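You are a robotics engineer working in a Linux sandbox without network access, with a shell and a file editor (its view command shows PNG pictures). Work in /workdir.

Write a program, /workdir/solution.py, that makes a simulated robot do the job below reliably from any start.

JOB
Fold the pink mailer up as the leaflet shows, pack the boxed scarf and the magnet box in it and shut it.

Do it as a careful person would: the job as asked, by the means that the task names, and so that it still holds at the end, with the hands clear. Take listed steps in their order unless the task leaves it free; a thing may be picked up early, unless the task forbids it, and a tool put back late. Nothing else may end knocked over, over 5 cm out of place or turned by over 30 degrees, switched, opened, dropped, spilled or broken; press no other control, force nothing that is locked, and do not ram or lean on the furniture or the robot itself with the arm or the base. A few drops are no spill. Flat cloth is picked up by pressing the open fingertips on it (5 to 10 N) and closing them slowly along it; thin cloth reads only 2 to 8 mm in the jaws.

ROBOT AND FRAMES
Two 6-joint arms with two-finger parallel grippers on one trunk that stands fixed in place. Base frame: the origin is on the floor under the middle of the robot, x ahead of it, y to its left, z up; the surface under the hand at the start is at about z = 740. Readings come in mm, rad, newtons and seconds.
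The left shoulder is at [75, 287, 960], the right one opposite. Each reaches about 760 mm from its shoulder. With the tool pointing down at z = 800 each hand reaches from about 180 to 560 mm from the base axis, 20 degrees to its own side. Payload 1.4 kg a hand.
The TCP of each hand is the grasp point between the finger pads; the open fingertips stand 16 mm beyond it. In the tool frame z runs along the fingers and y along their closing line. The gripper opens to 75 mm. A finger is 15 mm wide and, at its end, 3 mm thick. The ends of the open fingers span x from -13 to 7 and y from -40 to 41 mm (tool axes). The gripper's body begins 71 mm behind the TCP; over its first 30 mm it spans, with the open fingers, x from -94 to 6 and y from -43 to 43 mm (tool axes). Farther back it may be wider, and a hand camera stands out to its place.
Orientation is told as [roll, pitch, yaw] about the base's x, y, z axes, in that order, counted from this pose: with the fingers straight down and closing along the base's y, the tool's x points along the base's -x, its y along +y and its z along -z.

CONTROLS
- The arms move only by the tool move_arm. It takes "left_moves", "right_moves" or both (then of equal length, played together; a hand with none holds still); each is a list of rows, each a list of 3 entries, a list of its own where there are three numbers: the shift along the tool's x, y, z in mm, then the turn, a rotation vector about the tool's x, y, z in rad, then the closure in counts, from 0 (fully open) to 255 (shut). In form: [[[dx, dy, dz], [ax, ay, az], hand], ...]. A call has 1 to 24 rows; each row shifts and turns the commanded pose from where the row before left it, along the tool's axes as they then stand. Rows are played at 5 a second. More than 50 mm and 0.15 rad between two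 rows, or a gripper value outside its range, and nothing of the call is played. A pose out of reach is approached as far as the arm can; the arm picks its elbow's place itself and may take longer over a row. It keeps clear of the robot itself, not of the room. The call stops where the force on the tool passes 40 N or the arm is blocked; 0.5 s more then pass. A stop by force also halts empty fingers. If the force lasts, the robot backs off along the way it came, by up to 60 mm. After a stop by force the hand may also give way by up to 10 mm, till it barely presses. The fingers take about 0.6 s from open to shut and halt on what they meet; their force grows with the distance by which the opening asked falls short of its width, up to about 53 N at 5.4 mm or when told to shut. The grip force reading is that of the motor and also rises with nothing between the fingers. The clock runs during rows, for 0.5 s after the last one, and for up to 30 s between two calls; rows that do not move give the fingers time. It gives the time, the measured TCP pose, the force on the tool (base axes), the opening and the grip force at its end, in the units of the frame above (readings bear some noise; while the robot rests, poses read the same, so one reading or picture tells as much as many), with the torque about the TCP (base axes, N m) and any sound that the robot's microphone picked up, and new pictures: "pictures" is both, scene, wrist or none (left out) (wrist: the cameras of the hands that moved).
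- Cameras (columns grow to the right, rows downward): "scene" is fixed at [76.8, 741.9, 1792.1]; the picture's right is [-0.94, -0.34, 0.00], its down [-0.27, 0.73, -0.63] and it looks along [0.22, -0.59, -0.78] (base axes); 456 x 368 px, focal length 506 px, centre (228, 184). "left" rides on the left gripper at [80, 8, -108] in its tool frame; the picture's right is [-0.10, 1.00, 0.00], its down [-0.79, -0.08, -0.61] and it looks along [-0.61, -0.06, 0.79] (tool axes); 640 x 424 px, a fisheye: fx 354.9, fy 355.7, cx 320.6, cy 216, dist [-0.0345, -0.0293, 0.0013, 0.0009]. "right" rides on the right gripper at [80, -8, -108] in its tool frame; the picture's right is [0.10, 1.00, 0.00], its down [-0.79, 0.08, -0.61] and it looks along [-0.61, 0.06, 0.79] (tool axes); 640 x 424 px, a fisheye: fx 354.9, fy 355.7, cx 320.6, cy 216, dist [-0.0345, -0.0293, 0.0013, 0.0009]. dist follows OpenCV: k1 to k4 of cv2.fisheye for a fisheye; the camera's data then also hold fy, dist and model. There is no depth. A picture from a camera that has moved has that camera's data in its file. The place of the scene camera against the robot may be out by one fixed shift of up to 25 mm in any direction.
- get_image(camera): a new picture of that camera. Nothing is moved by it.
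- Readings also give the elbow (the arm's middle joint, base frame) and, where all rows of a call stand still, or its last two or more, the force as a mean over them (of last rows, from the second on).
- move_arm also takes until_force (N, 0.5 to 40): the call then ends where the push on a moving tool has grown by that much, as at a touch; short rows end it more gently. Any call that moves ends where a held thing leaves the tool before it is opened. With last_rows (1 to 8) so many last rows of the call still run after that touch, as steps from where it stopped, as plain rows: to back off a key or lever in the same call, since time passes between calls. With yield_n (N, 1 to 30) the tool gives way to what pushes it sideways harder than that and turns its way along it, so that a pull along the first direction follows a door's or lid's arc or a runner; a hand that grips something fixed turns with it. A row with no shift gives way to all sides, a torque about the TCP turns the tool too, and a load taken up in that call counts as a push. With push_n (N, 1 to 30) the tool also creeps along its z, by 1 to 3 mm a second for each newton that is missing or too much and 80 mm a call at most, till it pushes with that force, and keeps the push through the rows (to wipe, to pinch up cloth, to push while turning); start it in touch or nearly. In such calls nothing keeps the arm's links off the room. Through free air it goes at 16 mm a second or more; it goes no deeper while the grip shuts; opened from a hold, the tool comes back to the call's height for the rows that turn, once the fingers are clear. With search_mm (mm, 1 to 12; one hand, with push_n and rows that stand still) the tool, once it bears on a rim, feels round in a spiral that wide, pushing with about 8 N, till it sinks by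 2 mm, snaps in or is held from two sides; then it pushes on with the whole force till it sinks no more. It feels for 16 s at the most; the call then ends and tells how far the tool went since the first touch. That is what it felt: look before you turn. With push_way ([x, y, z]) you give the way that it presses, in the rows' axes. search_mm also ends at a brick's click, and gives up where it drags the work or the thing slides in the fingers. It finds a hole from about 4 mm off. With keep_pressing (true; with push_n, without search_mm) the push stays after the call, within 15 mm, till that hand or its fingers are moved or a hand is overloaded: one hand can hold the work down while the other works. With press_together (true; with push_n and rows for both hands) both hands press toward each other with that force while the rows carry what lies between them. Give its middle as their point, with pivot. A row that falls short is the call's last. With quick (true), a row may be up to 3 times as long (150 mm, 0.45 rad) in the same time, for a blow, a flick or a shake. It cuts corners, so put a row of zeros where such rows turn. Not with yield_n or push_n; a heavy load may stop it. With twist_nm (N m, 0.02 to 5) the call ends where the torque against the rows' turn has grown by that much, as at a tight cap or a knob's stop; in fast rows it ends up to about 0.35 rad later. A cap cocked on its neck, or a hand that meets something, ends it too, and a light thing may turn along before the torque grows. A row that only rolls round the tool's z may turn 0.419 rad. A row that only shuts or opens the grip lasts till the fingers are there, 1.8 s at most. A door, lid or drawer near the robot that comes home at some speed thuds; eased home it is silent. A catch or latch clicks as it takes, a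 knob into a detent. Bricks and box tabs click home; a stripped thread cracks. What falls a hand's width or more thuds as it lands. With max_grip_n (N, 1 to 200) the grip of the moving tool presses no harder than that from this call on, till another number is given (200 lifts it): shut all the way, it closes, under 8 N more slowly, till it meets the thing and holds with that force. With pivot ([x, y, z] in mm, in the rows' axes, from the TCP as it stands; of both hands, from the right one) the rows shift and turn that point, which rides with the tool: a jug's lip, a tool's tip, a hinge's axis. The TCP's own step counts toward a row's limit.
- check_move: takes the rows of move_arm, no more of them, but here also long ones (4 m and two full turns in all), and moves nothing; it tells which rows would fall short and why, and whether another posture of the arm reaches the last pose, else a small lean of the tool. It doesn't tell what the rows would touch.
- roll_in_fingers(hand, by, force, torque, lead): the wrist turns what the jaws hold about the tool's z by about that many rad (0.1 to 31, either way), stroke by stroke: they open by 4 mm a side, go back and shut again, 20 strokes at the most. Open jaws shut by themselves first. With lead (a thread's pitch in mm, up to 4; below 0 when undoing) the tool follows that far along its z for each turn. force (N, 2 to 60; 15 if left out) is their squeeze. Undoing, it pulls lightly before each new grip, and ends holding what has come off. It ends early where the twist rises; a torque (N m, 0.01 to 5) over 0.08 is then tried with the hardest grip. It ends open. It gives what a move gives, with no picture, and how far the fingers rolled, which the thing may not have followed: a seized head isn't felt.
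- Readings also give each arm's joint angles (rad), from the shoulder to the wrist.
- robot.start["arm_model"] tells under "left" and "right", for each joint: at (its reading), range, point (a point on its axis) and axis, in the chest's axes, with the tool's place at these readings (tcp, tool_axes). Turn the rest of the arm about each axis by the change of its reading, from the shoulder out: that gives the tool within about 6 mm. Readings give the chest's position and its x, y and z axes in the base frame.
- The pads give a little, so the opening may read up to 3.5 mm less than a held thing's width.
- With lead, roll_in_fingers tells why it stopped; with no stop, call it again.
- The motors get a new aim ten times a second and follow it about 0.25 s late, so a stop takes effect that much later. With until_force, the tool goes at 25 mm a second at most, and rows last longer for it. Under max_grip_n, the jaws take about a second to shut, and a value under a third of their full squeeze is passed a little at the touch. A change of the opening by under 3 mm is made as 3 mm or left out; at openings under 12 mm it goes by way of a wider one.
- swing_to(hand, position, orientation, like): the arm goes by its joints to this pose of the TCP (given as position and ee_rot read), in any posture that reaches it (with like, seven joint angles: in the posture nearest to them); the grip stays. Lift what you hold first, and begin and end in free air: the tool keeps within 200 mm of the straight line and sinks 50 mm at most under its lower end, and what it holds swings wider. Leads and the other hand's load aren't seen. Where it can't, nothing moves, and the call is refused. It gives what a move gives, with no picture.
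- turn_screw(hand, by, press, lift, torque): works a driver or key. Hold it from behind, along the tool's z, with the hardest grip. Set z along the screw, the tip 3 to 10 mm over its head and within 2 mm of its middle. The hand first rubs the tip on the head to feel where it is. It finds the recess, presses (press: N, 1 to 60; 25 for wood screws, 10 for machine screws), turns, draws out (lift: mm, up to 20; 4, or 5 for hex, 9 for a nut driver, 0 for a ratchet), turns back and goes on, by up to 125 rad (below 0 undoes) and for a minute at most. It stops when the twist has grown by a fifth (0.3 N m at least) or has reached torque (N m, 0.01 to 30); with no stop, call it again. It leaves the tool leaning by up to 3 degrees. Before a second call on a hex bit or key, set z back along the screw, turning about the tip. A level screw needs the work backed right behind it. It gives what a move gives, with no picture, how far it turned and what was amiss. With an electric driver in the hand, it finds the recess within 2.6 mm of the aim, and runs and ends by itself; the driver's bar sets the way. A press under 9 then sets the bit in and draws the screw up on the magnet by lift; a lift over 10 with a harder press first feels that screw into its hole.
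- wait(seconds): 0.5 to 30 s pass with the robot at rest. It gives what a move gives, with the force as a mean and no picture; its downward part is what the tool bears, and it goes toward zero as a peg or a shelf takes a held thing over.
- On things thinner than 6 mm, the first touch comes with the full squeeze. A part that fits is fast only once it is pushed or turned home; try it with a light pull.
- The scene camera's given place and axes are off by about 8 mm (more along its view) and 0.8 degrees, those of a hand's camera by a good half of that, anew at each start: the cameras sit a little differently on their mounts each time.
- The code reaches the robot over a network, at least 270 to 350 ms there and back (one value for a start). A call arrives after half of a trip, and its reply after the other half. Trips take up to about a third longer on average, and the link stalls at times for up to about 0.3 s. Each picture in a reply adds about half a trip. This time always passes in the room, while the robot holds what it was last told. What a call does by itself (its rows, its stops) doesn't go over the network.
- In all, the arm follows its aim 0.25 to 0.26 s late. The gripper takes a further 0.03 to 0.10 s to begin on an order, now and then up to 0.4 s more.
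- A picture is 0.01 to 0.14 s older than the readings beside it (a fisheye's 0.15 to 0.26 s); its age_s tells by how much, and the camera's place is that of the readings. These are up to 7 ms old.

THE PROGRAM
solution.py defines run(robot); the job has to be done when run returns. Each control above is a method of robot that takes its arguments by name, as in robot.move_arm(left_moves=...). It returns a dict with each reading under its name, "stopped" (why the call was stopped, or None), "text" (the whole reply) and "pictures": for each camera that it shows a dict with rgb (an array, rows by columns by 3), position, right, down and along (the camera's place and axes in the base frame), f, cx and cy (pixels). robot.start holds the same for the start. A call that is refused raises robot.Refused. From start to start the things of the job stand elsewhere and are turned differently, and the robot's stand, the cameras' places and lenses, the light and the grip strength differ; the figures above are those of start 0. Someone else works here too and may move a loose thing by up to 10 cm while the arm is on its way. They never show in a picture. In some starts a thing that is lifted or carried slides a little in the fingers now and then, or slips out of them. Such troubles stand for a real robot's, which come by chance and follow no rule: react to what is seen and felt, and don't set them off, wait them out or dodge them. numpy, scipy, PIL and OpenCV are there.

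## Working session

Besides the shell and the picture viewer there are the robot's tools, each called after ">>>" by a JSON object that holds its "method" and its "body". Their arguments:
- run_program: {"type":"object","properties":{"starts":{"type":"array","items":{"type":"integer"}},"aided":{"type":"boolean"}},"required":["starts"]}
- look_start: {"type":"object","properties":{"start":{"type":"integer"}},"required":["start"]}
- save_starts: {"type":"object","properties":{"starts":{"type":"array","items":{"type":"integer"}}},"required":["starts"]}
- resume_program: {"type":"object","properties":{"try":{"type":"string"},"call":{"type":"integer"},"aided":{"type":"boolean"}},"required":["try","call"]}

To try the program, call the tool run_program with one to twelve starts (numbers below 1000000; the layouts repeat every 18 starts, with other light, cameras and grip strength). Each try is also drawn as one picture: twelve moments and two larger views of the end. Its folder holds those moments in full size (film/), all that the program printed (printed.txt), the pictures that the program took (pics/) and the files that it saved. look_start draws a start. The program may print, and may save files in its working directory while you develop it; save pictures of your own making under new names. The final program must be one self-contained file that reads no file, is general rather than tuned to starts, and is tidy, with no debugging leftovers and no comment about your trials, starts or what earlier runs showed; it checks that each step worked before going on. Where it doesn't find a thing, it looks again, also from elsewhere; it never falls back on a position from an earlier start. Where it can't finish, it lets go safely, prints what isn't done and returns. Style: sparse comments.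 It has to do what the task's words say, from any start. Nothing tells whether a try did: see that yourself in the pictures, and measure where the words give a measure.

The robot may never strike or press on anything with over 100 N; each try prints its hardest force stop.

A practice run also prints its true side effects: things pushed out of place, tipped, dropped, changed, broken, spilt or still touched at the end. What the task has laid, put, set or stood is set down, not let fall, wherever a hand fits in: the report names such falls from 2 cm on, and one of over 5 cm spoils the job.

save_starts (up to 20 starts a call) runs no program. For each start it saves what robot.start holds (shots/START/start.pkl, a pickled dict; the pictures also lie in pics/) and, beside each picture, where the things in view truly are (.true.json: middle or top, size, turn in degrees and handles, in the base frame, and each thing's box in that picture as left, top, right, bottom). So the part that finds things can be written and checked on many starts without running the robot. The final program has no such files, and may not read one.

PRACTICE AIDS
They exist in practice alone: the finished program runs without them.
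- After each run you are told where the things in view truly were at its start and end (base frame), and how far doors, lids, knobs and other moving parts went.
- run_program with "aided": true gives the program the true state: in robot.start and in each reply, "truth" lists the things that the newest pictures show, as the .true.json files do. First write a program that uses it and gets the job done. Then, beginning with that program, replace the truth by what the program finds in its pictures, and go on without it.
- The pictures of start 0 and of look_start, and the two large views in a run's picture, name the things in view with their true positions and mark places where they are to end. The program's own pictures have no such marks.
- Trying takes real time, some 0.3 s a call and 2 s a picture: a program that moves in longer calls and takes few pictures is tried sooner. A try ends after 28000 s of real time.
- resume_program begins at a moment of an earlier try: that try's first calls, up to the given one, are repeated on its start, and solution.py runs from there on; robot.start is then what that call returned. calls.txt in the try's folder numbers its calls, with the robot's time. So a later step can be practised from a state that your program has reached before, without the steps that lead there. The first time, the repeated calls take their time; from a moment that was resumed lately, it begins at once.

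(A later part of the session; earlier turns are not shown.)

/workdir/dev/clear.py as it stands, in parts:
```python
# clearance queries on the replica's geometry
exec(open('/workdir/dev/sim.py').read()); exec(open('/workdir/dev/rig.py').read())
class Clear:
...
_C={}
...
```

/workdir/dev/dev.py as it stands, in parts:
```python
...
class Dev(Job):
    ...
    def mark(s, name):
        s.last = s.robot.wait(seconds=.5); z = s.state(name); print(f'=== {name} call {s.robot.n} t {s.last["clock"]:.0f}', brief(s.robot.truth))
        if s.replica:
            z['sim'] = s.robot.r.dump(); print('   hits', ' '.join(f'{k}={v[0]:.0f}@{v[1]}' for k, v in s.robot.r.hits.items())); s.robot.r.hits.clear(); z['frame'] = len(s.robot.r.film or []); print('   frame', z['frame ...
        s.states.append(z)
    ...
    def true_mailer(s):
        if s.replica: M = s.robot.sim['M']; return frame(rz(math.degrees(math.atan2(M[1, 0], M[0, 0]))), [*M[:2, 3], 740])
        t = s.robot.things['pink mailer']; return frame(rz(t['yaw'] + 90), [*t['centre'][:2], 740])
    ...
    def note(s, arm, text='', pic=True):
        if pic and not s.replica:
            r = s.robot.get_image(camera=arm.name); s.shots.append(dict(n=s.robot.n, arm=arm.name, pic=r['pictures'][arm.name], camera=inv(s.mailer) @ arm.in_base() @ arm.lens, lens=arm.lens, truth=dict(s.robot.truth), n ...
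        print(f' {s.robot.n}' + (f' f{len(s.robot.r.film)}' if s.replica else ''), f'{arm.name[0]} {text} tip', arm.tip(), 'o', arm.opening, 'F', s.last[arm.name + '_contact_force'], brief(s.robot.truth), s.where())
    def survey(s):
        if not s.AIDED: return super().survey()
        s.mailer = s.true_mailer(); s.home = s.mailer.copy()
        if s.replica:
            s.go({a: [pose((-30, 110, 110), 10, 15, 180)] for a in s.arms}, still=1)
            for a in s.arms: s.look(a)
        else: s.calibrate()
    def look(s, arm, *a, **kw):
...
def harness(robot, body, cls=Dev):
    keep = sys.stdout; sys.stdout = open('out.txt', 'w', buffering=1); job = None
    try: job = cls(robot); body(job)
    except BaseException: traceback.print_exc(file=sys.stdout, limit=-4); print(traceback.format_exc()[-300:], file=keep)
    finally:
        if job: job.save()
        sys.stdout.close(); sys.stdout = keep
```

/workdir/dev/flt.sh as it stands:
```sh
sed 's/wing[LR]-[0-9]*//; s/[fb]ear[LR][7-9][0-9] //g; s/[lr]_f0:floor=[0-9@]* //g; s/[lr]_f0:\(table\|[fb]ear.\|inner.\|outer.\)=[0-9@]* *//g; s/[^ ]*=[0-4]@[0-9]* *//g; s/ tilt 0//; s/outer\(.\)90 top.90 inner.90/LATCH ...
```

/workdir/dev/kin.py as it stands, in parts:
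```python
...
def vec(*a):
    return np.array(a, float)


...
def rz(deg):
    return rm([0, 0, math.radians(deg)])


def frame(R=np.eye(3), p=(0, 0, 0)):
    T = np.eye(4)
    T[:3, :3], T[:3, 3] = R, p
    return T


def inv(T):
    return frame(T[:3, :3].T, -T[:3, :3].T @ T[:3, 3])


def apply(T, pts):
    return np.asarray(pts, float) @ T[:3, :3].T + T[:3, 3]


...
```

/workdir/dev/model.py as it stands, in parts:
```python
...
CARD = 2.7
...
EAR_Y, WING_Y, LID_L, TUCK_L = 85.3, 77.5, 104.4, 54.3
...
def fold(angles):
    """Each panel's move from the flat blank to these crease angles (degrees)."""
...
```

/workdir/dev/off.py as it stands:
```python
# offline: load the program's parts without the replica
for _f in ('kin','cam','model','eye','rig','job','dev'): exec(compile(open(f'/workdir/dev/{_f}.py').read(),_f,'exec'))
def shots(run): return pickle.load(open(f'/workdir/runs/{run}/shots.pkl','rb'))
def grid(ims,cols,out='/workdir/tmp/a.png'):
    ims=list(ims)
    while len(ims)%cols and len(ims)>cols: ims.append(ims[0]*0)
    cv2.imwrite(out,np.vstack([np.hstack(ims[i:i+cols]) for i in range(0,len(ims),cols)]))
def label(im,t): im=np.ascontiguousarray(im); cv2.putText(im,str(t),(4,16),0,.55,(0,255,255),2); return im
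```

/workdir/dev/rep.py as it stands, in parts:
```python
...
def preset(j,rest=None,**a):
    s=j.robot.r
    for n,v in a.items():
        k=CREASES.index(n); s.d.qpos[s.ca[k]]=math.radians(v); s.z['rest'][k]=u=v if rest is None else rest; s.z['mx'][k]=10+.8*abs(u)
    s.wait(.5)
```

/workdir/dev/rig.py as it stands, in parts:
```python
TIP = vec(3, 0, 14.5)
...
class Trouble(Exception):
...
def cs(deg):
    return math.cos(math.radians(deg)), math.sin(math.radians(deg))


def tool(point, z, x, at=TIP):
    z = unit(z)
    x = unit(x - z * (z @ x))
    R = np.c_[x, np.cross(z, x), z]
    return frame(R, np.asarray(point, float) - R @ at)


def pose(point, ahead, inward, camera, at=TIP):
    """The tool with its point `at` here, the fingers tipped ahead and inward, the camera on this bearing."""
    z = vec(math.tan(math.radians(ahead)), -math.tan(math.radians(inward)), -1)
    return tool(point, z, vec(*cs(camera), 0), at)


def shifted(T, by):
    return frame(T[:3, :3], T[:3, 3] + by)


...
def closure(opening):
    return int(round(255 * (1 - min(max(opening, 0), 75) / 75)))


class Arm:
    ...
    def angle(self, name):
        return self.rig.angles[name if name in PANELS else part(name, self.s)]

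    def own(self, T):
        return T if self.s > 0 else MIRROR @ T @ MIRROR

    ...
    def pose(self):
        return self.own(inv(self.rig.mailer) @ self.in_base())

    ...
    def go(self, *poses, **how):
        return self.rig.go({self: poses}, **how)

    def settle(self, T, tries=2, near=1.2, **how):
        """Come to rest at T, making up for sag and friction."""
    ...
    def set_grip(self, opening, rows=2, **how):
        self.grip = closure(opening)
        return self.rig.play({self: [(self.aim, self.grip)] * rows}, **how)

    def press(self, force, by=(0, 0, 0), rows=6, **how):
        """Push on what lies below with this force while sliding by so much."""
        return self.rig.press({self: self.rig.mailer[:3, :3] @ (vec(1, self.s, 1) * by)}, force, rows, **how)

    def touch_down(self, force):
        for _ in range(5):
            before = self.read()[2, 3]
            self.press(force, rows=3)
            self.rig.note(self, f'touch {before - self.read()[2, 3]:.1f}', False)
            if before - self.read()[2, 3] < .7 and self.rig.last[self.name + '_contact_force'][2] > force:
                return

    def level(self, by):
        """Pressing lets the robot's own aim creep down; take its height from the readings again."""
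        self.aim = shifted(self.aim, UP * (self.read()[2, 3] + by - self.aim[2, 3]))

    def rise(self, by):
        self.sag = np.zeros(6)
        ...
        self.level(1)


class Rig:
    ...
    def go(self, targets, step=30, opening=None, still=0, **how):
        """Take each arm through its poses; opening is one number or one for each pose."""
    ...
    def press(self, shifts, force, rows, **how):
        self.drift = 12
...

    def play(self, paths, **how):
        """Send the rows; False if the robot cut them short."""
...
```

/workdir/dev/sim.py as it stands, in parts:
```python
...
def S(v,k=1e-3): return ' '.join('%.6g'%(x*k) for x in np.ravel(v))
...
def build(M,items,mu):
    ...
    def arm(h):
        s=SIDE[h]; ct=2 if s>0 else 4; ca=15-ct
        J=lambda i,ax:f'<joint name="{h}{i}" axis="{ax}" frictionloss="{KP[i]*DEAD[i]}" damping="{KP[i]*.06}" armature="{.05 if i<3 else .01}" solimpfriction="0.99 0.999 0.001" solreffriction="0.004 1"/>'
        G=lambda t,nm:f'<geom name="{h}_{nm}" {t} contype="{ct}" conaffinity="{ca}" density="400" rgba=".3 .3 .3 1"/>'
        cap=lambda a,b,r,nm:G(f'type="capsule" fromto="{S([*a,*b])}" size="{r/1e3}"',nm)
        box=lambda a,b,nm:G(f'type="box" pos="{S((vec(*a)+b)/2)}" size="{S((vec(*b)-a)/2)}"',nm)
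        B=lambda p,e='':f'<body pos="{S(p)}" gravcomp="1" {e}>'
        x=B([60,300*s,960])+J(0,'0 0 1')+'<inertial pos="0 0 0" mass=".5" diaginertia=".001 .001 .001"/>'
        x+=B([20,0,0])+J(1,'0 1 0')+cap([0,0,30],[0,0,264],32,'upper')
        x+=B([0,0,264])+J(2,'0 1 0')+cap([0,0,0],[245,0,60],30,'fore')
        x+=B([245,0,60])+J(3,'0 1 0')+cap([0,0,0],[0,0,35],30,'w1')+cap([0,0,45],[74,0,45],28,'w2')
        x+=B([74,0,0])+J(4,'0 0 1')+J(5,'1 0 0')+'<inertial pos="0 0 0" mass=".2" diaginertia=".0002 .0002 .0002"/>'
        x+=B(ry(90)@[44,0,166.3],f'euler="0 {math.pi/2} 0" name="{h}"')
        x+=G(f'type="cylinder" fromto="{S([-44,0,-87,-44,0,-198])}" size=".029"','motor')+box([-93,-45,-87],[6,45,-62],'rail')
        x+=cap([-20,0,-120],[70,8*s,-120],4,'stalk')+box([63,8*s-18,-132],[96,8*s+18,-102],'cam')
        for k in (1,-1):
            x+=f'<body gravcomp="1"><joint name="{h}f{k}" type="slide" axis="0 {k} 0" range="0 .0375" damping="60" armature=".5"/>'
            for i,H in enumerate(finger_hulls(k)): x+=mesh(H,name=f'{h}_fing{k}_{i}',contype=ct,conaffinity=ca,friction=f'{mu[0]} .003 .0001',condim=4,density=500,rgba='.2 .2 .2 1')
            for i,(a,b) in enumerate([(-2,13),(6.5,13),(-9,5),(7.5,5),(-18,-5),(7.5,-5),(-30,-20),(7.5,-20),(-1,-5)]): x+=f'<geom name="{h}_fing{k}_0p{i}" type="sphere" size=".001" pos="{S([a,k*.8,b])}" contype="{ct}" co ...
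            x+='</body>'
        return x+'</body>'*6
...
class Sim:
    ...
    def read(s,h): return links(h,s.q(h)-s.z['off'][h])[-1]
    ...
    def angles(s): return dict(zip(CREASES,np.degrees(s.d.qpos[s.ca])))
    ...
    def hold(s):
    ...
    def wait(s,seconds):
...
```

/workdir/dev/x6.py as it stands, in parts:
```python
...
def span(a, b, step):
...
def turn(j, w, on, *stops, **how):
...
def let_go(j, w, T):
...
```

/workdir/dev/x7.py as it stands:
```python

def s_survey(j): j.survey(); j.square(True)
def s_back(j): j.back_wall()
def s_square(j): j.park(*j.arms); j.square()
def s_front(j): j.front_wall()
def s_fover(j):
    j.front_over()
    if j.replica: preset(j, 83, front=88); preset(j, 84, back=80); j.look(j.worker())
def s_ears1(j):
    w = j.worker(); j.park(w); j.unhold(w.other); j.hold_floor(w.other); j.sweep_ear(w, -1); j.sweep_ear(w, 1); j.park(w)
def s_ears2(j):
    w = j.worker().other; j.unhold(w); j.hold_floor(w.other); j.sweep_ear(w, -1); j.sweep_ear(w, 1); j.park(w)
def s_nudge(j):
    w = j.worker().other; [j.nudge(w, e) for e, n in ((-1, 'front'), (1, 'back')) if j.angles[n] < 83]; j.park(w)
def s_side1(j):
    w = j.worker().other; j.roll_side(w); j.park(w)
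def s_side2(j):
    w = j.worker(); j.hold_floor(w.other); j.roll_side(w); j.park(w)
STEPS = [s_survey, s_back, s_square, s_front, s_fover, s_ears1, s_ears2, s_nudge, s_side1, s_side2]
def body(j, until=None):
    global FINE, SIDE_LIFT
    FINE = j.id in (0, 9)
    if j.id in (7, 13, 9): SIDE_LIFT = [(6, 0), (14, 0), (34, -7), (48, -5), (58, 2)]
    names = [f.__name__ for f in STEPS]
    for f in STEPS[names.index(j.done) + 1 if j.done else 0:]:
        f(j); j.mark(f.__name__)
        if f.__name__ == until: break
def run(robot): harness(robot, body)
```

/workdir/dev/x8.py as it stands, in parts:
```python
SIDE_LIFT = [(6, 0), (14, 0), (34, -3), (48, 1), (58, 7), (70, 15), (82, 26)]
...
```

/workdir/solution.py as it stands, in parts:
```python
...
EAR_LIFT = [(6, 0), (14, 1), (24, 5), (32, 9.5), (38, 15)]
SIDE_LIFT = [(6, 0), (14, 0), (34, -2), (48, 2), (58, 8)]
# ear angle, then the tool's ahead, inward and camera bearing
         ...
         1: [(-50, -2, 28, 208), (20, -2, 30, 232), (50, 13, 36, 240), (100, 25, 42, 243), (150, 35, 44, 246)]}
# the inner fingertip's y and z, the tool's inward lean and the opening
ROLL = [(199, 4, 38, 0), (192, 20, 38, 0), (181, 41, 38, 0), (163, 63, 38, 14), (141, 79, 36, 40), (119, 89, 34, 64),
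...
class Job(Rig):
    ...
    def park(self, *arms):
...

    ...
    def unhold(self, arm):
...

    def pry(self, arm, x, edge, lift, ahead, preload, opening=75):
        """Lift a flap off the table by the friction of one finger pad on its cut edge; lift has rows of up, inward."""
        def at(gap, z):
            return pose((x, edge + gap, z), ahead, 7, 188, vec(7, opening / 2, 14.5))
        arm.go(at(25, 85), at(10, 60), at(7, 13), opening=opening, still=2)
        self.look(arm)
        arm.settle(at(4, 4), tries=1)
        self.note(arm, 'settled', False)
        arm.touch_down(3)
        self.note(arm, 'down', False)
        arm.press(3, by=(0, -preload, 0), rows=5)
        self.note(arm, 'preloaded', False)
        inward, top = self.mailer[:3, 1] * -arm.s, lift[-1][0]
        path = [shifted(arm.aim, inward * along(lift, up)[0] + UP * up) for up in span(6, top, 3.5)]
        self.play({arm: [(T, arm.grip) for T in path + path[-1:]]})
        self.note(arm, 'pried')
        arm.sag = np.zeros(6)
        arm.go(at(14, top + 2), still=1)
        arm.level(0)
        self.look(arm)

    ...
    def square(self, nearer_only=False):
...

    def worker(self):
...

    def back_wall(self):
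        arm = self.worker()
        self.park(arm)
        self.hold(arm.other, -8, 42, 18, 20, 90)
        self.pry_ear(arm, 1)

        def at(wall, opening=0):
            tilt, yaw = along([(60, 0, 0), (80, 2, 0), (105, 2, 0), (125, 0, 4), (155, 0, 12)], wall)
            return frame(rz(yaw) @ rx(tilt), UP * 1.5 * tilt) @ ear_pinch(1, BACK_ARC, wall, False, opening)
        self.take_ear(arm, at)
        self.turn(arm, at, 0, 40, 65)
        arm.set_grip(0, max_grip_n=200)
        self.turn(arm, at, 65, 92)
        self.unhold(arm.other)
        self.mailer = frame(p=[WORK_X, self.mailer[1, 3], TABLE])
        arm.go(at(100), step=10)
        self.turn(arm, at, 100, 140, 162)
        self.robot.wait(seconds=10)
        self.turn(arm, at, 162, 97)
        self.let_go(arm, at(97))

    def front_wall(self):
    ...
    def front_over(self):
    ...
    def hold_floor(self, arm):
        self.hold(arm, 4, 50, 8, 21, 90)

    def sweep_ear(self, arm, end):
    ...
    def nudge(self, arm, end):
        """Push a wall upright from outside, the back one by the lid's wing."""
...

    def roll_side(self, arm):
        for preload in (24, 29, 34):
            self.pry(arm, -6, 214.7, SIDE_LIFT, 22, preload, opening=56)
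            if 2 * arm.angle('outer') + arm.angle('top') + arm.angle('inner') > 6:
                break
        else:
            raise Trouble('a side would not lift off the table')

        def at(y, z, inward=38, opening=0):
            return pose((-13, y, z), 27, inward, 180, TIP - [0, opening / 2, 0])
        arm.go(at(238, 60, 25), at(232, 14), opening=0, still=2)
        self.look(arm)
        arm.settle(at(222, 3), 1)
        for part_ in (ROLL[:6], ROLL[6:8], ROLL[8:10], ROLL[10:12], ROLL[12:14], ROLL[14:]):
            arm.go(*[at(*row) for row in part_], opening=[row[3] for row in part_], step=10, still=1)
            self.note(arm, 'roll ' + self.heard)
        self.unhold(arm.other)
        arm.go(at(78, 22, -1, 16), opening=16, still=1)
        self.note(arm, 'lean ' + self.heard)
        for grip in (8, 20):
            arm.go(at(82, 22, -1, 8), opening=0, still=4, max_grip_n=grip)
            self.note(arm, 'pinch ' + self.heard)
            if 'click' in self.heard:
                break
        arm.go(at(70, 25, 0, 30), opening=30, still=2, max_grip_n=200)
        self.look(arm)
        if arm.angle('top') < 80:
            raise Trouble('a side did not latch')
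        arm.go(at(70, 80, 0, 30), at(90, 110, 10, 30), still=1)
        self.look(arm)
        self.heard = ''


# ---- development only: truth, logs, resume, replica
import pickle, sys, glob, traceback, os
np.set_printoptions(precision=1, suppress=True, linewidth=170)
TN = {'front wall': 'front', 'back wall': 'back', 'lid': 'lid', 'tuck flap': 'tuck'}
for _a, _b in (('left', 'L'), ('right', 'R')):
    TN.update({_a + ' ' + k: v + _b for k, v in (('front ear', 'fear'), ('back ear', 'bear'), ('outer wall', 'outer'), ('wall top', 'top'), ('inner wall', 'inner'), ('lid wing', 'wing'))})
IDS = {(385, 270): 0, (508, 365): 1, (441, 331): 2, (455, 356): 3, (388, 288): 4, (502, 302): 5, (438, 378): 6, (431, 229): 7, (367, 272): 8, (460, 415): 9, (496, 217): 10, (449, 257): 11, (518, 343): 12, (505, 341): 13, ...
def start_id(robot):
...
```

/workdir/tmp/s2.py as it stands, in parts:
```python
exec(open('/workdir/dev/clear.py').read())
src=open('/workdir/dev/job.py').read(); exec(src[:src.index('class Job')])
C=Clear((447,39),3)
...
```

View /workdir/tmp/a.png

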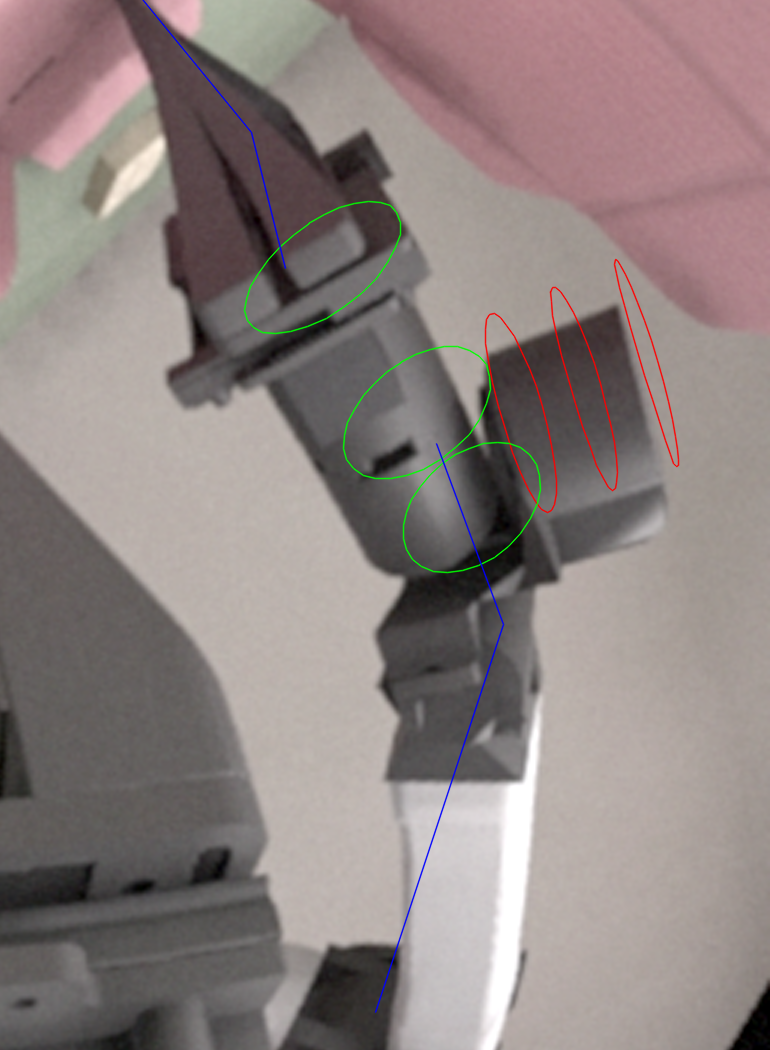

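```bash
cd /workdir; python - <<'E'
s=open('dev/sim.py').read()
s=s.replace("""cap([0,0,45],[74,0,45],28,'w2')""","""G(f'type="cylinder" fromto="{S([74,0,33,74,0,89])}" size=".035"','w2')+box([0,-30,25],[74,30,45],'w3')""")
open('dev/sim.py','w').write(s)
E
cat > tmp/c1.py <<'E'
exec(open('/workdir/dev/clear.py').read()); exec(open('/workdir/dev/job.py').read())
skip=(('f0',''),('f1','floor'),('f1','table'),('f2','floor'),('f2','table'))
def ev(P,back,fronts):
    o={}
    for at in [(409,0,-3),(409,80,-5),(409,130,4)]:
        C=_C.get(at) or _C.setdefault(at,Clear(at[:2],at[2],margin=30))
        for z in (3,20,50):
          T=pose((P[0],P[1],z),*P[2:])
          for f in (fronts if z==3 else fronts[:1]):
            sl,out=C(dict(back=back,front=f),T,skip=skip); out['slack']=sl*100
            for k,v in out.items(): o[k]=min(o.get(k,99),v)
    return sorted(o.items(),key=lambda t:t[1])[:4]
show=lambda r:' '.join(f'{k}={v:.0f}' for k,v in r)
for P in [(14,52,5,25,76),(4,50,8,21,90)]:
    for b in (88,80,72): print(P,b,show(ev(P,b,(90,105,120,135,150))))
r=np.random.default_rng(0)
for back,fronts,x0 in ((87,(90,105,120,135,150),(14,52,12,20,80)),(87,(90,),(0,50,12,20,90))):
    def f(P): return min(ev(P,back,fronts)[0][1],15)-max(0,math.degrees(math.atan(math.hypot(*np.tan(np.radians(P[2:4])))))-27)-max(0,P[1]-54)-.01*abs(P[4]-90)
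    x=vec(*x0); v=f(x)
    for i in range(500):
        y=x+r.normal(size=5)*r.choice([1,3,10])*(r.random(5)<.6)*[1,1,1,1,3]; w=f(y)
        if w>v: x,v=y,w
    print(x.round(),v,show(ev(x,back,fronts)))
E
time python tmp/c1.py
```

```text
(14, 52, 5, 25, 76) 88 w2:tuck=-20 w2:lid=-2 rail:lid=4 rail:wingL=4
(14, 52, 5, 25, 76) 80 w2:tuck=3 f1:front=4 rail:front=7 f2:front=8
(14, 52, 5, 25, 76) 72 f1:front=4 rail:front=7 f2:front=8 f2:fearL=10
(4, 50, 8, 21, 90) 88 w2:tuck=-15 f1:front=-5 f2:front=1 w2:lid=5
(4, 50, 8, 21, 90) 80 f1:front=-5 f2:front=1 rail:front=5 f2:fearL=8
(4, 50, 8, 21, 90) 72 f1:front=-5 f2:front=1 rail:front=5 f2:fearL=8
[15. 29. 13. 20. 82.] 1.487420864250772 rail:front=2 f1:front=2 w2:tuck=2 f2:front=3
[-11.  27.   9.   4.  89.] 10.994407722784604 w2:tuck=11 rail:front=11 w2:lid=14 f2:fearR=22
real	0m5.400s
user	0m5.175s
sys	0m0.087s
```

```bash
cd /workdir; cat > tmp/c1.py <<'E'
exec(open('/workdir/dev/clear.py').read()); exec(open('/workdir/dev/job.py').read())
skip=(('f0',''),('f1','floor'),('f1','table'),('f2','floor'),('f2','table'))
def ev(P):
    o={}
    for at in [(415,-130,-3),(415,0,-3),(415,80,-5),(415,130,4)]:
        C=_C.get(at) or _C.setdefault(at,Clear(at[:2],at[2],margin=30))
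        for z in (3,20,50):
          T=pose((P[0],P[1],z),*P[2:])
          for A in (dict(back=88,front=90,fearL=88,bearL=88,fearR=88,bearR=88),dict(back=88,front=90)):
            sl,out=C(A,T,skip=skip); out['slack']=sl*100
            for k,v in out.items(): o[k]=min(o.get(k,99),v)
    return sorted(o.items(),key=lambda t:t[1])[:5]
show=lambda r:' '.join(f'{k}={v:.0f}' for k,v in r)
r=np.random.default_rng(0)
for ymin,imin in ((25,5),(35,12),(42,16),(48,20)):
    def f(P): return min(ev(P)[0][1],15)-max(0,math.degrees(math.atan(math.hypot(*np.tan(np.radians(P[2:4])))))-26)-max(0,ymin-P[1])-max(0,imin-P[3])-.01*abs(P[4]-90)
    x=vec(-5,ymin,12,imin,90); v=f(x)
    for i in range(700):
        y=x+r.normal(size=5)*r.choice([1,3,10])*(r.random(5)<.6)*[1,1,1,1,3]; w=f(y)
        if w>v: x,v=y,w
    print(x.round(),round(v,1),show(ev(x)))
E
time python tmp/c1.py
```

```text
[-11.  31.  10.   7.  88.] 9.7 rail:front=10 w2:tuck=10 slack=14 w2:lid=15
[-12.  49.   9.  12.  87.] 8.8 rail:front=9 w2:tuck=9 f2:front=9 w2:lid=15 f2:fearL=15
[-11.  42.  11.  16.  96.] 7.2 rail:front=7 f2:front=7 w2:tuck=7 w2:lid=17 f2:fearL=20
[-15.  49.   9.  20.  91.] 6.5 w2:tuck=7 f2:front=7 f2:fearL=7 rail:front=7 rail:fearL=12
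real	0m17.135s
user	0m16.577s
sys	0m0.136s
```

```bash
cd /workdir; cp dev/job.py tmp/job_024.py; python - <<'E'
s=open('dev/job.py').read()
s=s.replace("SIDE_LIFT = [(6, 0), (14, 0), (34, -2), (48, 2), (58, 8)]","SIDE_LIFT = [(6, 0), (14, 0), (34, -2), (48, 2), (58, 8), (70, 16), (82, 27)]")
a=s.index("# the inner fingertip's y"); b=s.index("class Job")
s=s[:a]+'''# the inner fingertip's x, y and z, the tool's ahead and inward lean and the opening
ROLL = [(-13, 199, 7, 27, 38, 0), (-13, 192, 20, 27, 38, 0), (-13, 181, 41, 27, 38, 0), (-13, 163, 63, 27, 38, 14),
        (-13, 141, 79, 27, 36, 40), (-13, 119, 89, 27, 34, 64), (-13, 96, 94, 27, 32, 64), (-13, 76, 91, 27, 32, 64),
        (-13, 62, 83, 27, 32, 64), (-13, 53, 71, 27, 30, 64), (-13, 50, 57, 27, 24, 62), (-13, 53, 44, 27, 16, 54),
        (-13, 60, 32, 27, 12, 42), (-9, 62, 21, 30, 6, 36), (-6, 65, 13, 31, 0, 30)]
PINCH = [(-6, 70, 15, 31, 0, 22), (-6, 75, 18, 31, 0, 14), (-6, 80, 22, 31, 0, 8)]
ITEMS = {'boxed scarf': (120, 54, 18), 'magnet box': (72, 46, 16)}


def astride(x, y, z, ahead=27, inward=0, opening=0):
    return pose((x, y, z), ahead, inward, 180, TIP - [0, opening / 2, 0])


def flap(name, back, lid, angle):
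    """A flap of the lid as a frame: origin on its crease, x along the lid, y outward, z into the box."""
    F = fold({'back': back, 'lid': lid, name: angle})[name]
    origin = {'wingL': (115.3, WING_Y), 'tuck': (219.7, 0), 'lid': (115.3, 0)}[name]
    return F @ frame(p=[*origin, CARD / 2])


def flap_pinch(F, x, y, slant):
    c, s = cs(slant)
    return F @ tool((x, y, 0), vec(-c, -s, 0), vec(-s, c, 0))


'''+s[b:]
s=s.replace('''        self.note(arm, 'settled', False)
        arm.touch_down(3)
        self.note(arm, 'down', False)
''','''        arm.press(7, rows=5)
        self.note(arm, 'down', False)
''')
s=s.replace("self.hold(arm, 4, 50, 8, 21, 90)","self.hold(arm, -12, 47, 10, 14, 88)")
s=s.replace('''        self.turn(arm, at, 162, 97)
        self.let_go(arm, at(97))''','''        self.turn(arm, at, 162, 97, 72)
        self.let_go(arm, at(72))''')
a=s.index("    def roll_side")
s=s[:a]+'''    def roll_side(self, arm):
        for preload in (26, 30, 26, 34):
            self.pry(arm, -6, 214.7, SIDE_LIFT, 22, preload, opening=56)
            if 2 * arm.angle('outer') + arm.angle('top') + arm.angle('inner') > 6:
                break
        else:
            raise Trouble('a side would not lift off the table')
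        arm.go(astride(-13, 238, 60, 27, 25), astride(-13, 232, 16, 27, 38), opening=0, still=2)
        self.look(arm)
        arm.settle(astride(-13, 224, 7, 27, 38), 1)
        for rows in (ROLL[:8], ROLL[8:]):
            arm.go(*[astride(*row) for row in rows], opening=[row[-1] for row in rows], step=10, still=1)
            self.note(arm, 'roll')
        self.heard = ''
        arm.go(*[astride(*row) for row in PINCH], opening=[row[-1] for row in PINCH], step=2, still=2)
        self.note(arm, 'pinched')
        for force in (12, 22, 27):
            arm.press(force, rows=6)
            self.note(arm, f'pressed {force}')
            if 'click' in self.heard:
                arm.press(14, rows=3, keep_pressing=True)
                return
        raise Trouble('a side did not latch')

    def leave_wall(self, *arms):
        for arm in arms:
            arm.sag, arm.aim, arm.grip = np.zeros(6), arm.read(), closure(24)
        self.play({arm: [(arm.aim, arm.grip)] * 3 for arm in arms})
        self.go({arm: [astride(-6, 85, 30, 31), astride(-12, 85, 78, 31)] for arm in arms}, step=15, still=1)

    def lean_lid(self, arm):
        """Bend the lid back, to make room for the wrists over the box."""
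        def at(lid):
            return pose(apply(flap('lid', 86, 0, lid), (80, 58, 3)), 46, 12, 170)
        self.leave_wall(arm)
        arm.go(*[at(a) for a in span(25, -44, 6)], opening=0, step=12, still=3)
        self.note(arm, 'lid leant')
        arm.go(at(-15), at(20), astride(-12, 85, 90, 31))

    def seat_walls(self):
        self.go({arm: [astride(-6, 84.5, 76, 24)] for arm in self.arms}, opening=4, still=2)
        for arm in self.arms:
            self.look(arm)
            arm.settle(astride(-6, 84.5, 71, 24), 1)
        for force in (5, 15, 24):
            self.press({arm: np.zeros(3) for arm in self.arms}, force, rows=5)
        for arm in self.arms:
            self.note(arm, 'seated')
            arm.rise(25)
        self.go({arm: [astride(-25, 110, 120, 24)] for arm in self.arms}, still=1)
        for arm in self.arms:
            self.look(arm)
        self.park(*self.arms)

    def pack(self, name, level):
        length, width, height = ITEMS[name]
        arm = self.left if (inv(self.mailer) @ self.items[name])[1, 3] > 0 else self.right
        lean = 12

        def on_item(up):
            U = arm.own(inv(self.mailer) @ self.items[name])
            bearing = math.degrees(math.atan2(U[1, 0], U[0, 0])) % 180
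            return frame(rz(bearing - 90), [*U[:2, 3], 0]) @ pose((0, 0, up), 0, lean, 90)
        arm.go(on_item(100), opening=75, still=2)
        self.find(arm, name)
        arm.settle(on_item(45), 1)
        self.find(arm, name)
        arm.settle(on_item(28), 1)
        arm.go(on_item(7), step=10, still=2)
        arm.set_grip(0, rows=4, max_grip_n=30)
        self.note(arm, 'gripped')

        def in_box(up, y=0):
            return pose((1, y, level + 9 + up), 4, lean, 90)
        arm.go(on_item(60), in_box(72 - level, 170), in_box(72 - level), still=2)
        self.look(arm)
        arm.settle(in_box(70 - level), 1)
        arm.go(in_box(6), step=12, still=1)
        arm.press(4, rows=5)
        self.note(arm, 'down')
        arm.set_grip(width + 7, rows=3, max_grip_n=200)
        arm.rise(12)
        arm.go(in_box(75 - level), step=15, still=1)
        self.look(arm)
        self.find(arm, name)
        self.park(arm)

    def fold_wings(self):
        def at(back, lid, wing):
            return flap_pinch(flap('wingL', back, lid, wing), 60, 30, 42)
        back, lid = self.angles['back'], self.angles['lid']

        def first(arm, away=0):
            T = at(back, lid, arm.angle('wing'))
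            T = frame(at(90, -4, arm.angle('wing'))[:3, :3], T[:3, 3])
            return shifted(T, -T[:3, 2] * away)
        self.go({arm: [first(arm, 75), first(arm, 50)] for arm in self.arms}, opening=50, still=2)
        for arm in self.arms:
            self.look(arm)
        back, lid = self.angles['back'], self.angles['lid']
        self.go({arm: [first(arm)] for arm in self.arms}, step=12, still=1)
        self.go({arm: [first(arm)] for arm in self.arms}, opening=0, still=5, max_grip_n=25)
        for a, b in ((0, 50), (50, 108), (108, 58)):
            self.go({arm: [at(89, np.interp(w, (0, 50), (-4, 8)), w) for w in span(a, b, 6)] for arm in self.arms}, still=1)
            self.note(self.left, f'wings {b}')
        T = at(89, 8, 58)
        self.go({arm: [T] for arm in self.arms}, opening=30, still=3, max_grip_n=200)
        self.go({arm: [shifted(T, -T[:3, 2] * 55)] for arm in self.arms}, step=15, still=1)
        for arm in self.arms:
            self.look(arm)
        self.park(*self.arms)

    def fold_tuck(self):
        arm = self.worker()

        def at(lid, tuck):
            return flap_pinch(flap('tuck', self.angles['back'], lid, tuck), 24, 40, 35)
        T = at(self.angles['lid'], self.angles['tuck'])
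        arm.go(shifted(T, -T[:3, 2] * 60 + (0, 40, -10)), shifted(T, -T[:3, 2] * 55), opening=50, still=2)
        self.look(arm)
        lid, first = self.angles['lid'], self.angles['tuck']
        arm.go(at(lid, first), step=12, still=1)
        arm.set_grip(0, rows=4, max_grip_n=40)
        arm.go(*[at(lid, t) for t in span(first, 84, 6)], still=2)
        self.note(arm, 'tuck')
        arm.go(*[at(lid, t) for t in span(84, 44, 6)], still=1)
        T = at(lid, 44)
        arm.set_grip(36, max_grip_n=200)
        arm.go(shifted(T, -T[:3, 2] * 55), step=15, still=1)
        self.look(arm)
        self.park(arm)

    def lower_lid(self):
        """Hold both wings in with the fingertips and draw the lid down by them."""
        def at(lid, wing):
            return pose(apply(flap('wingL', 89, lid, wing), (70, 30, -3)), 30, 30, 175)
        lid = self.angles['lid'] + self.angles['back'] - 89
        self.go({arm: [shifted(at(lid, 15), (0, 50, 20)), shifted(at(lid, 35), (0, 22, 0))] for arm in self.arms}, opening=0, still=2)
        for arm in self.arms:
            self.look(arm)
        lid = self.angles['lid'] + self.angles['back'] - 89
        for arm in self.arms:
            arm.settle(shifted(at(lid, 40), (0, 10, 0)), 1)
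        self.go({arm: [at(lid, w) for w in span(45, 100, 8)] + [shifted(at(lid, 100), (0, -9, 0))] for arm in self.arms}, step=8, still=2)
        for arm in self.arms:
            self.note(arm, 'wings in')
        for a, b in ((lid, 30), (30, 62)):
            self.go({arm: [shifted(at(t, 100), (0, -9, -4)) for t in span(a, b, 4)] for arm in self.arms}, still=2)
            self.note(self.left, f'lid {b}')
        self.go({arm: [shifted(at(62, 90), (0, 30, 8)), shifted(at(62, 90), (-10, 70, 50))] for arm in self.arms}, step=15, still=1)
        for arm in self.arms:
            self.look(arm)
        self.park(*self.arms)

    def shut_lid(self):
        """The near finger turns the tuck flap in while the far one presses the lid down."""
        arm = self.worker()

        def on_tuck(lid, tuck, r=38):
            return apply(flap('tuck', 89, lid, tuck), (r, 22, -1.5))

        def on_lid(lid):
            return apply(flap('lid', 89, 0, lid), (70, 22, -1.5))

        def near(lid, tuck, ahead, opening):
            return pose(on_tuck(lid, tuck), ahead, 15, 90, TIP + [0, -NEAR * opening / 2, 0])

        def far(lid, ahead, opening):
            return pose(on_lid(lid), ahead, 15, 90, TIP + [0, NEAR * opening / 2, 0])

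        def both(lid, tuck):
            gap = on_lid(lid) - on_tuck(lid, tuck)
            ahead, opening = math.degrees(math.atan2(gap[2], gap[0])), np.linalg.norm(gap)
            return near(lid, tuck, ahead, opening), opening
        lid, first = self.angles['lid'], self.angles['tuck']
        arm.go(shifted(near(lid, first, 5, 70), (-10, 60, 45)), shifted(near(lid, first, 5, 70), (0, 0, 25)), opening=70, still=2)
        self.look(arm)
        lid, first = self.angles['lid'], self.angles['tuck']
        arm.settle(shifted(near(lid, first, 5, 70), (0, 0, 12)), 1)
        arm.go(*[near(lid + (t - first) * .08, t, 5, 70) for t in span(first, 85, 8)], step=10, still=1)
        self.note(arm, 'tuck down')
        lid += (85 - first) * .08
        for part_ in ([(lid, t) for t in span(90, 122, 8)], [(a, 122) for a in span(lid, 69, 4)]):
            poses, openings = zip(*[both(*row) for row in part_])
            arm.go(*poses, opening=openings, step=10, still=2)
            self.note(arm, 'vee')
        arm.go(far(70, 20, 50), far(72, 15, 62), far(74, 12, 72), opening=(50, 62, 72), step=6, still=1)
        self.note(arm, 'opened')
        arm.go(*[far(a, 12, 72) for a in span(74, 90, 4)], still=1)
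        arm.press(10, rows=8)
        self.note(arm, 'pressed')
        self.robot.wait(seconds=10)
        arm.rise(20)
        arm.go(shifted(far(90, 12, 72), (0, 0, 50)), shifted(far(90, 12, 72), (-20, 90, 70)), still=1)
        self.look(arm)
        self.park(arm)


NEAR = 1
'''
open('dev/job.py','w').write(s)
s=open('dev/rig.py').read()
a=s.index("    def touch_down"); b=s.index("    def level")
s=s[:a]+s[b:]
open('dev/rig.py','w').write(s)
s=open('dev/dev.py').read()
s=s.replace("""    def survey(s):
""","""    def true_item(s, name):
        if s.replica: M = s.robot.sim['items'][name]; return frame(rz(math.degrees(math.atan2(M[1, 0], M[0, 0]))), M[:3, 3]), math.degrees(math.acos(min(1, M[2, 2])))
        t = s.robot.things[name]; return frame(rz(t['yaw']), t['centre']), t['tilt']
    def find(s, arm, name):
        s.note(arm, 'find ' + name); U, tilt = s.true_item(name); U = inv(s.true_mailer()) @ U
        s.items[name] = s.mailer @ U; print('    item', U[:3, 3], round(math.degrees(math.atan2(U[1, 0], U[0, 0]))), 'tilt', round(tilt))
    @property
    def items(s):
        if '_items' not in s.__dict__: s._items = {n: s.true_item(n)[0] for n in ITEMS}
        return s._items
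    def survey(s):
""")
open('dev/dev.py','w').write(s)
open('dev/x9.py','w').write('''
def s_survey(j): j.survey(); j.square(True)
def s_back(j): j.back_wall()
def s_square(j): j.park(*j.arms); j.square()
def s_front(j): j.front_wall()
def s_fover(j):
    j.front_over()
    if j.replica: preset(j, 83, front=88); preset(j, 84, back=74); j.look(j.worker())
def s_ears1(j):
    w = j.worker(); j.park(w); j.unhold(w.other); j.hold_floor(w.other); j.sweep_ear(w, -1); j.sweep_ear(w, 1); j.park(w)
def s_ears2(j):
    w = j.worker().other; j.unhold(w); j.hold_floor(w.other); j.sweep_ear(w, -1); j.sweep_ear(w, 1); j.park(w)
def s_nudge(j):
    w = j.worker().other; [j.nudge(w, e) for e, n in ((-1, 'front'), (1, 'back')) if j.angles[n] < 83]; j.park(w)
def s_side1(j): j.roll_side(j.worker().other)
def s_side2(j): w = j.worker(); j.unhold(w); j.roll_side(w)
def s_seat(j): w = j.worker(); j.lean_lid(w); j.leave_wall(w.other); j.seat_walls()
def s_pack(j): j.pack('boxed scarf', CARD); j.pack('magnet box', CARD + 18)
def s_wings(j): j.fold_wings()
def s_tuck(j): j.fold_tuck()
def s_lower(j): j.lower_lid()
def s_shut(j): j.shut_lid()
STEPS = [s_survey, s_back, s_square, s_front, s_fover, s_ears1, s_ears2, s_nudge, s_side1, s_side2, s_seat, s_pack, s_wings, s_tuck, s_lower, s_shut]
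def body(j, until=None):
    names = [f.__name__ for f in STEPS]
    for f in STEPS[names.index(j.done) + 1 if j.done else 0:]:
        f(j); j.mark(f.__name__)
        if f.__name__ == until: break
def run(robot): harness(robot, body)
''')
E
python - <<'E'
exec(open('/workdir/dev/off.py').read())
print(pose((0,0,0),0,0,90)[:3,:3])
E
sed -i "s/text+''.join('\\\\nsound: '+x/text+''.join('\\\\nheard: '+x/" dev/sim.py; grep -n "heard" dev/sim.py | cut -c1-120; sed -i 's/! \[0-9\]\* sound/! [0-9]* heard/' dev/flt.sh
time (SHOW='===|hits|!' python dev/var.py x9 - s_pack abcd | sh dev/flt.sh)
```

```text
[[ 0.  1.  0.]
 [ 1. -0. -0.]
 [ 0.  0. -1.]]
126:        r=dict(clock=s.d.time,stopped=stopped,text=text+''.join('\nheard: '+x for x in s.sound),pictures={}); s.soun
a === s_back call 45 t 69 front2 back74 bearL-6  bearR-23
a    hits l_f2:wingL=18@152
a    ! 55 right hand out of reach row 8
a    ! 56 right hand out of reach row 1
a    ! 57 right hand out of reach row 1
a    ! 59 right hand out of reach row 1
a === s_square call 78 t 108 front2 back73 bearL-6  bearR-20
a    hits GAP fing-1_2-fing-1_2=27@417 l_f1:fearL=18@468 
a === s_fover call 126 t 185 front88 back76 fearL-4 bearL-7  fearR-30 bearR-20
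a    hits GAP cam-motor=38@705 GAP cam-rail=39@766
a === s_ears2 call 180 t 291 front81 back84 lid2  bearR86
a    hits GAP w2-cam=13@899 GAP rail-cam=40@964
a === s_nudge call 187 t 305 front91 back84 lid2  bearR86
a    ! 202 stopped in row 4 (right) by force
a    ! 203 stopped in row 6 (right) by force
a === TROUBLE a side did not latch ['roll_side'] front90 back85 lid2  outerR87 topR57 innerR4
a    hits GAP fing1_2-fing1_1=38@1134 l_f2:innerR=21@1134 r_f0:topR=29@1157
b === s_back call 63 t 92 back76 lid3 bearL-27 bearR-9 
b    hits r_f2:wingR=16@220
b === s_square call 97 t 134 back76 lid3 bearL-23 bearR-10 
b    hits GAP fing1_2-fing1_2=29@499 r_f1:fearR=10@547 
b === s_fover call 147 t 213 front88 back77 lid2 fearL-31 bearL-22 fearR-7 bearR-10 
b    hits GAP w2-cam=32@796 
b === s_ears2 call 205 t 324 front83 back85 lid3 
b    hits GAP cam-w2=26@999 
b === s_nudge call 207 t 325 front83 back85 lid3 
b    hits r_f0:floor=24@1092
b    ! 222 stopped in row 4 (left) by force
b    ! 223 stopped in row 5 (left) by force
b === TROUBLE a side did not latch ['roll_side'] front83 back84 lid3 outerL86 topL59 innerL8 
b    hits r_f2:innerL=20@1189 GAP fing-1_1-fing-1_2=39@1185 l_f0:topL=12@1189
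c === s_back call 46 t 71 back72 bearL-3  bearR-27
c    hits l_f1:bearL=6@114 l_f2:wingL=24@192
c === s_square call 48 t 74 back72 bearL-3  bearR-27
c    hits GAP fing-1_2-fing-1_2=25@316 
c === s_fover call 96 t 150 front88 back80 fearL-5 bearL-5  fearR-33 bearR-24
c    hits l_f2:bearL=8@465
c    hits GAP cam-motor=39@602 
c === s_ears2 call 149 t 255 front82 back86  bearR86
c    hits GAP r_f1:bearR=7@827 GAP rail-cam=39@860
c === s_nudge call 156 t 269 front91 back86  bearR86
c    ! 171 stopped in row 4 (right) by force
c    ! 172 stopped in row 7 (right) by force
c === TROUBLE a side did not latch ['roll_side'] front90 back86  outerR82 topR75 innerR-6
c    hits GAP fing1_2-fing1_1=36@1030 l_f2:innerR=22@1030 r_f0:topR=32@1054 GAP w2-rail=38@1038
d === s_back call 45 t 69 front2 back73 bearL-27 bearR-11 
d    hits r_f2:wingR=16@152
d === s_square call 78 t 108 front2 back73 bearL-24 bearR-11 
d    hits GAP fing1_2-fing1_2=26@418 r_f1:fearR=16@465 
d === s_fover call 126 t 185 front88 back79 fearL-26 bearL-23 fearR-7 bearR-12 
d    hits l_rail:fearL=18@580
d    hits GAP w2-cam=37@708 GAP rail-cam=40@771
d === s_ears2 call 183 t 295 front81 back83 
d    hits GAP cam-w2=16@909 
d === s_nudge call 190 t 309 front91 back83 
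d    hits l_f0:front=5@1027
d    ! 205 stopped in row 4 (left) by force
d    ! 206 stopped in row 6 (left) by force
d === TROUBLE a side did not latch ['roll_side'] front90 back83 outerL84 topL60 innerL7 
d    hits r_f2:innerL=24@1146 GAP fing-1_1-fing-1_2=38@1146 l_f0:topL=30@1167
real	2m27.836s
user	4m21.036s
sys	0m0.247s
```

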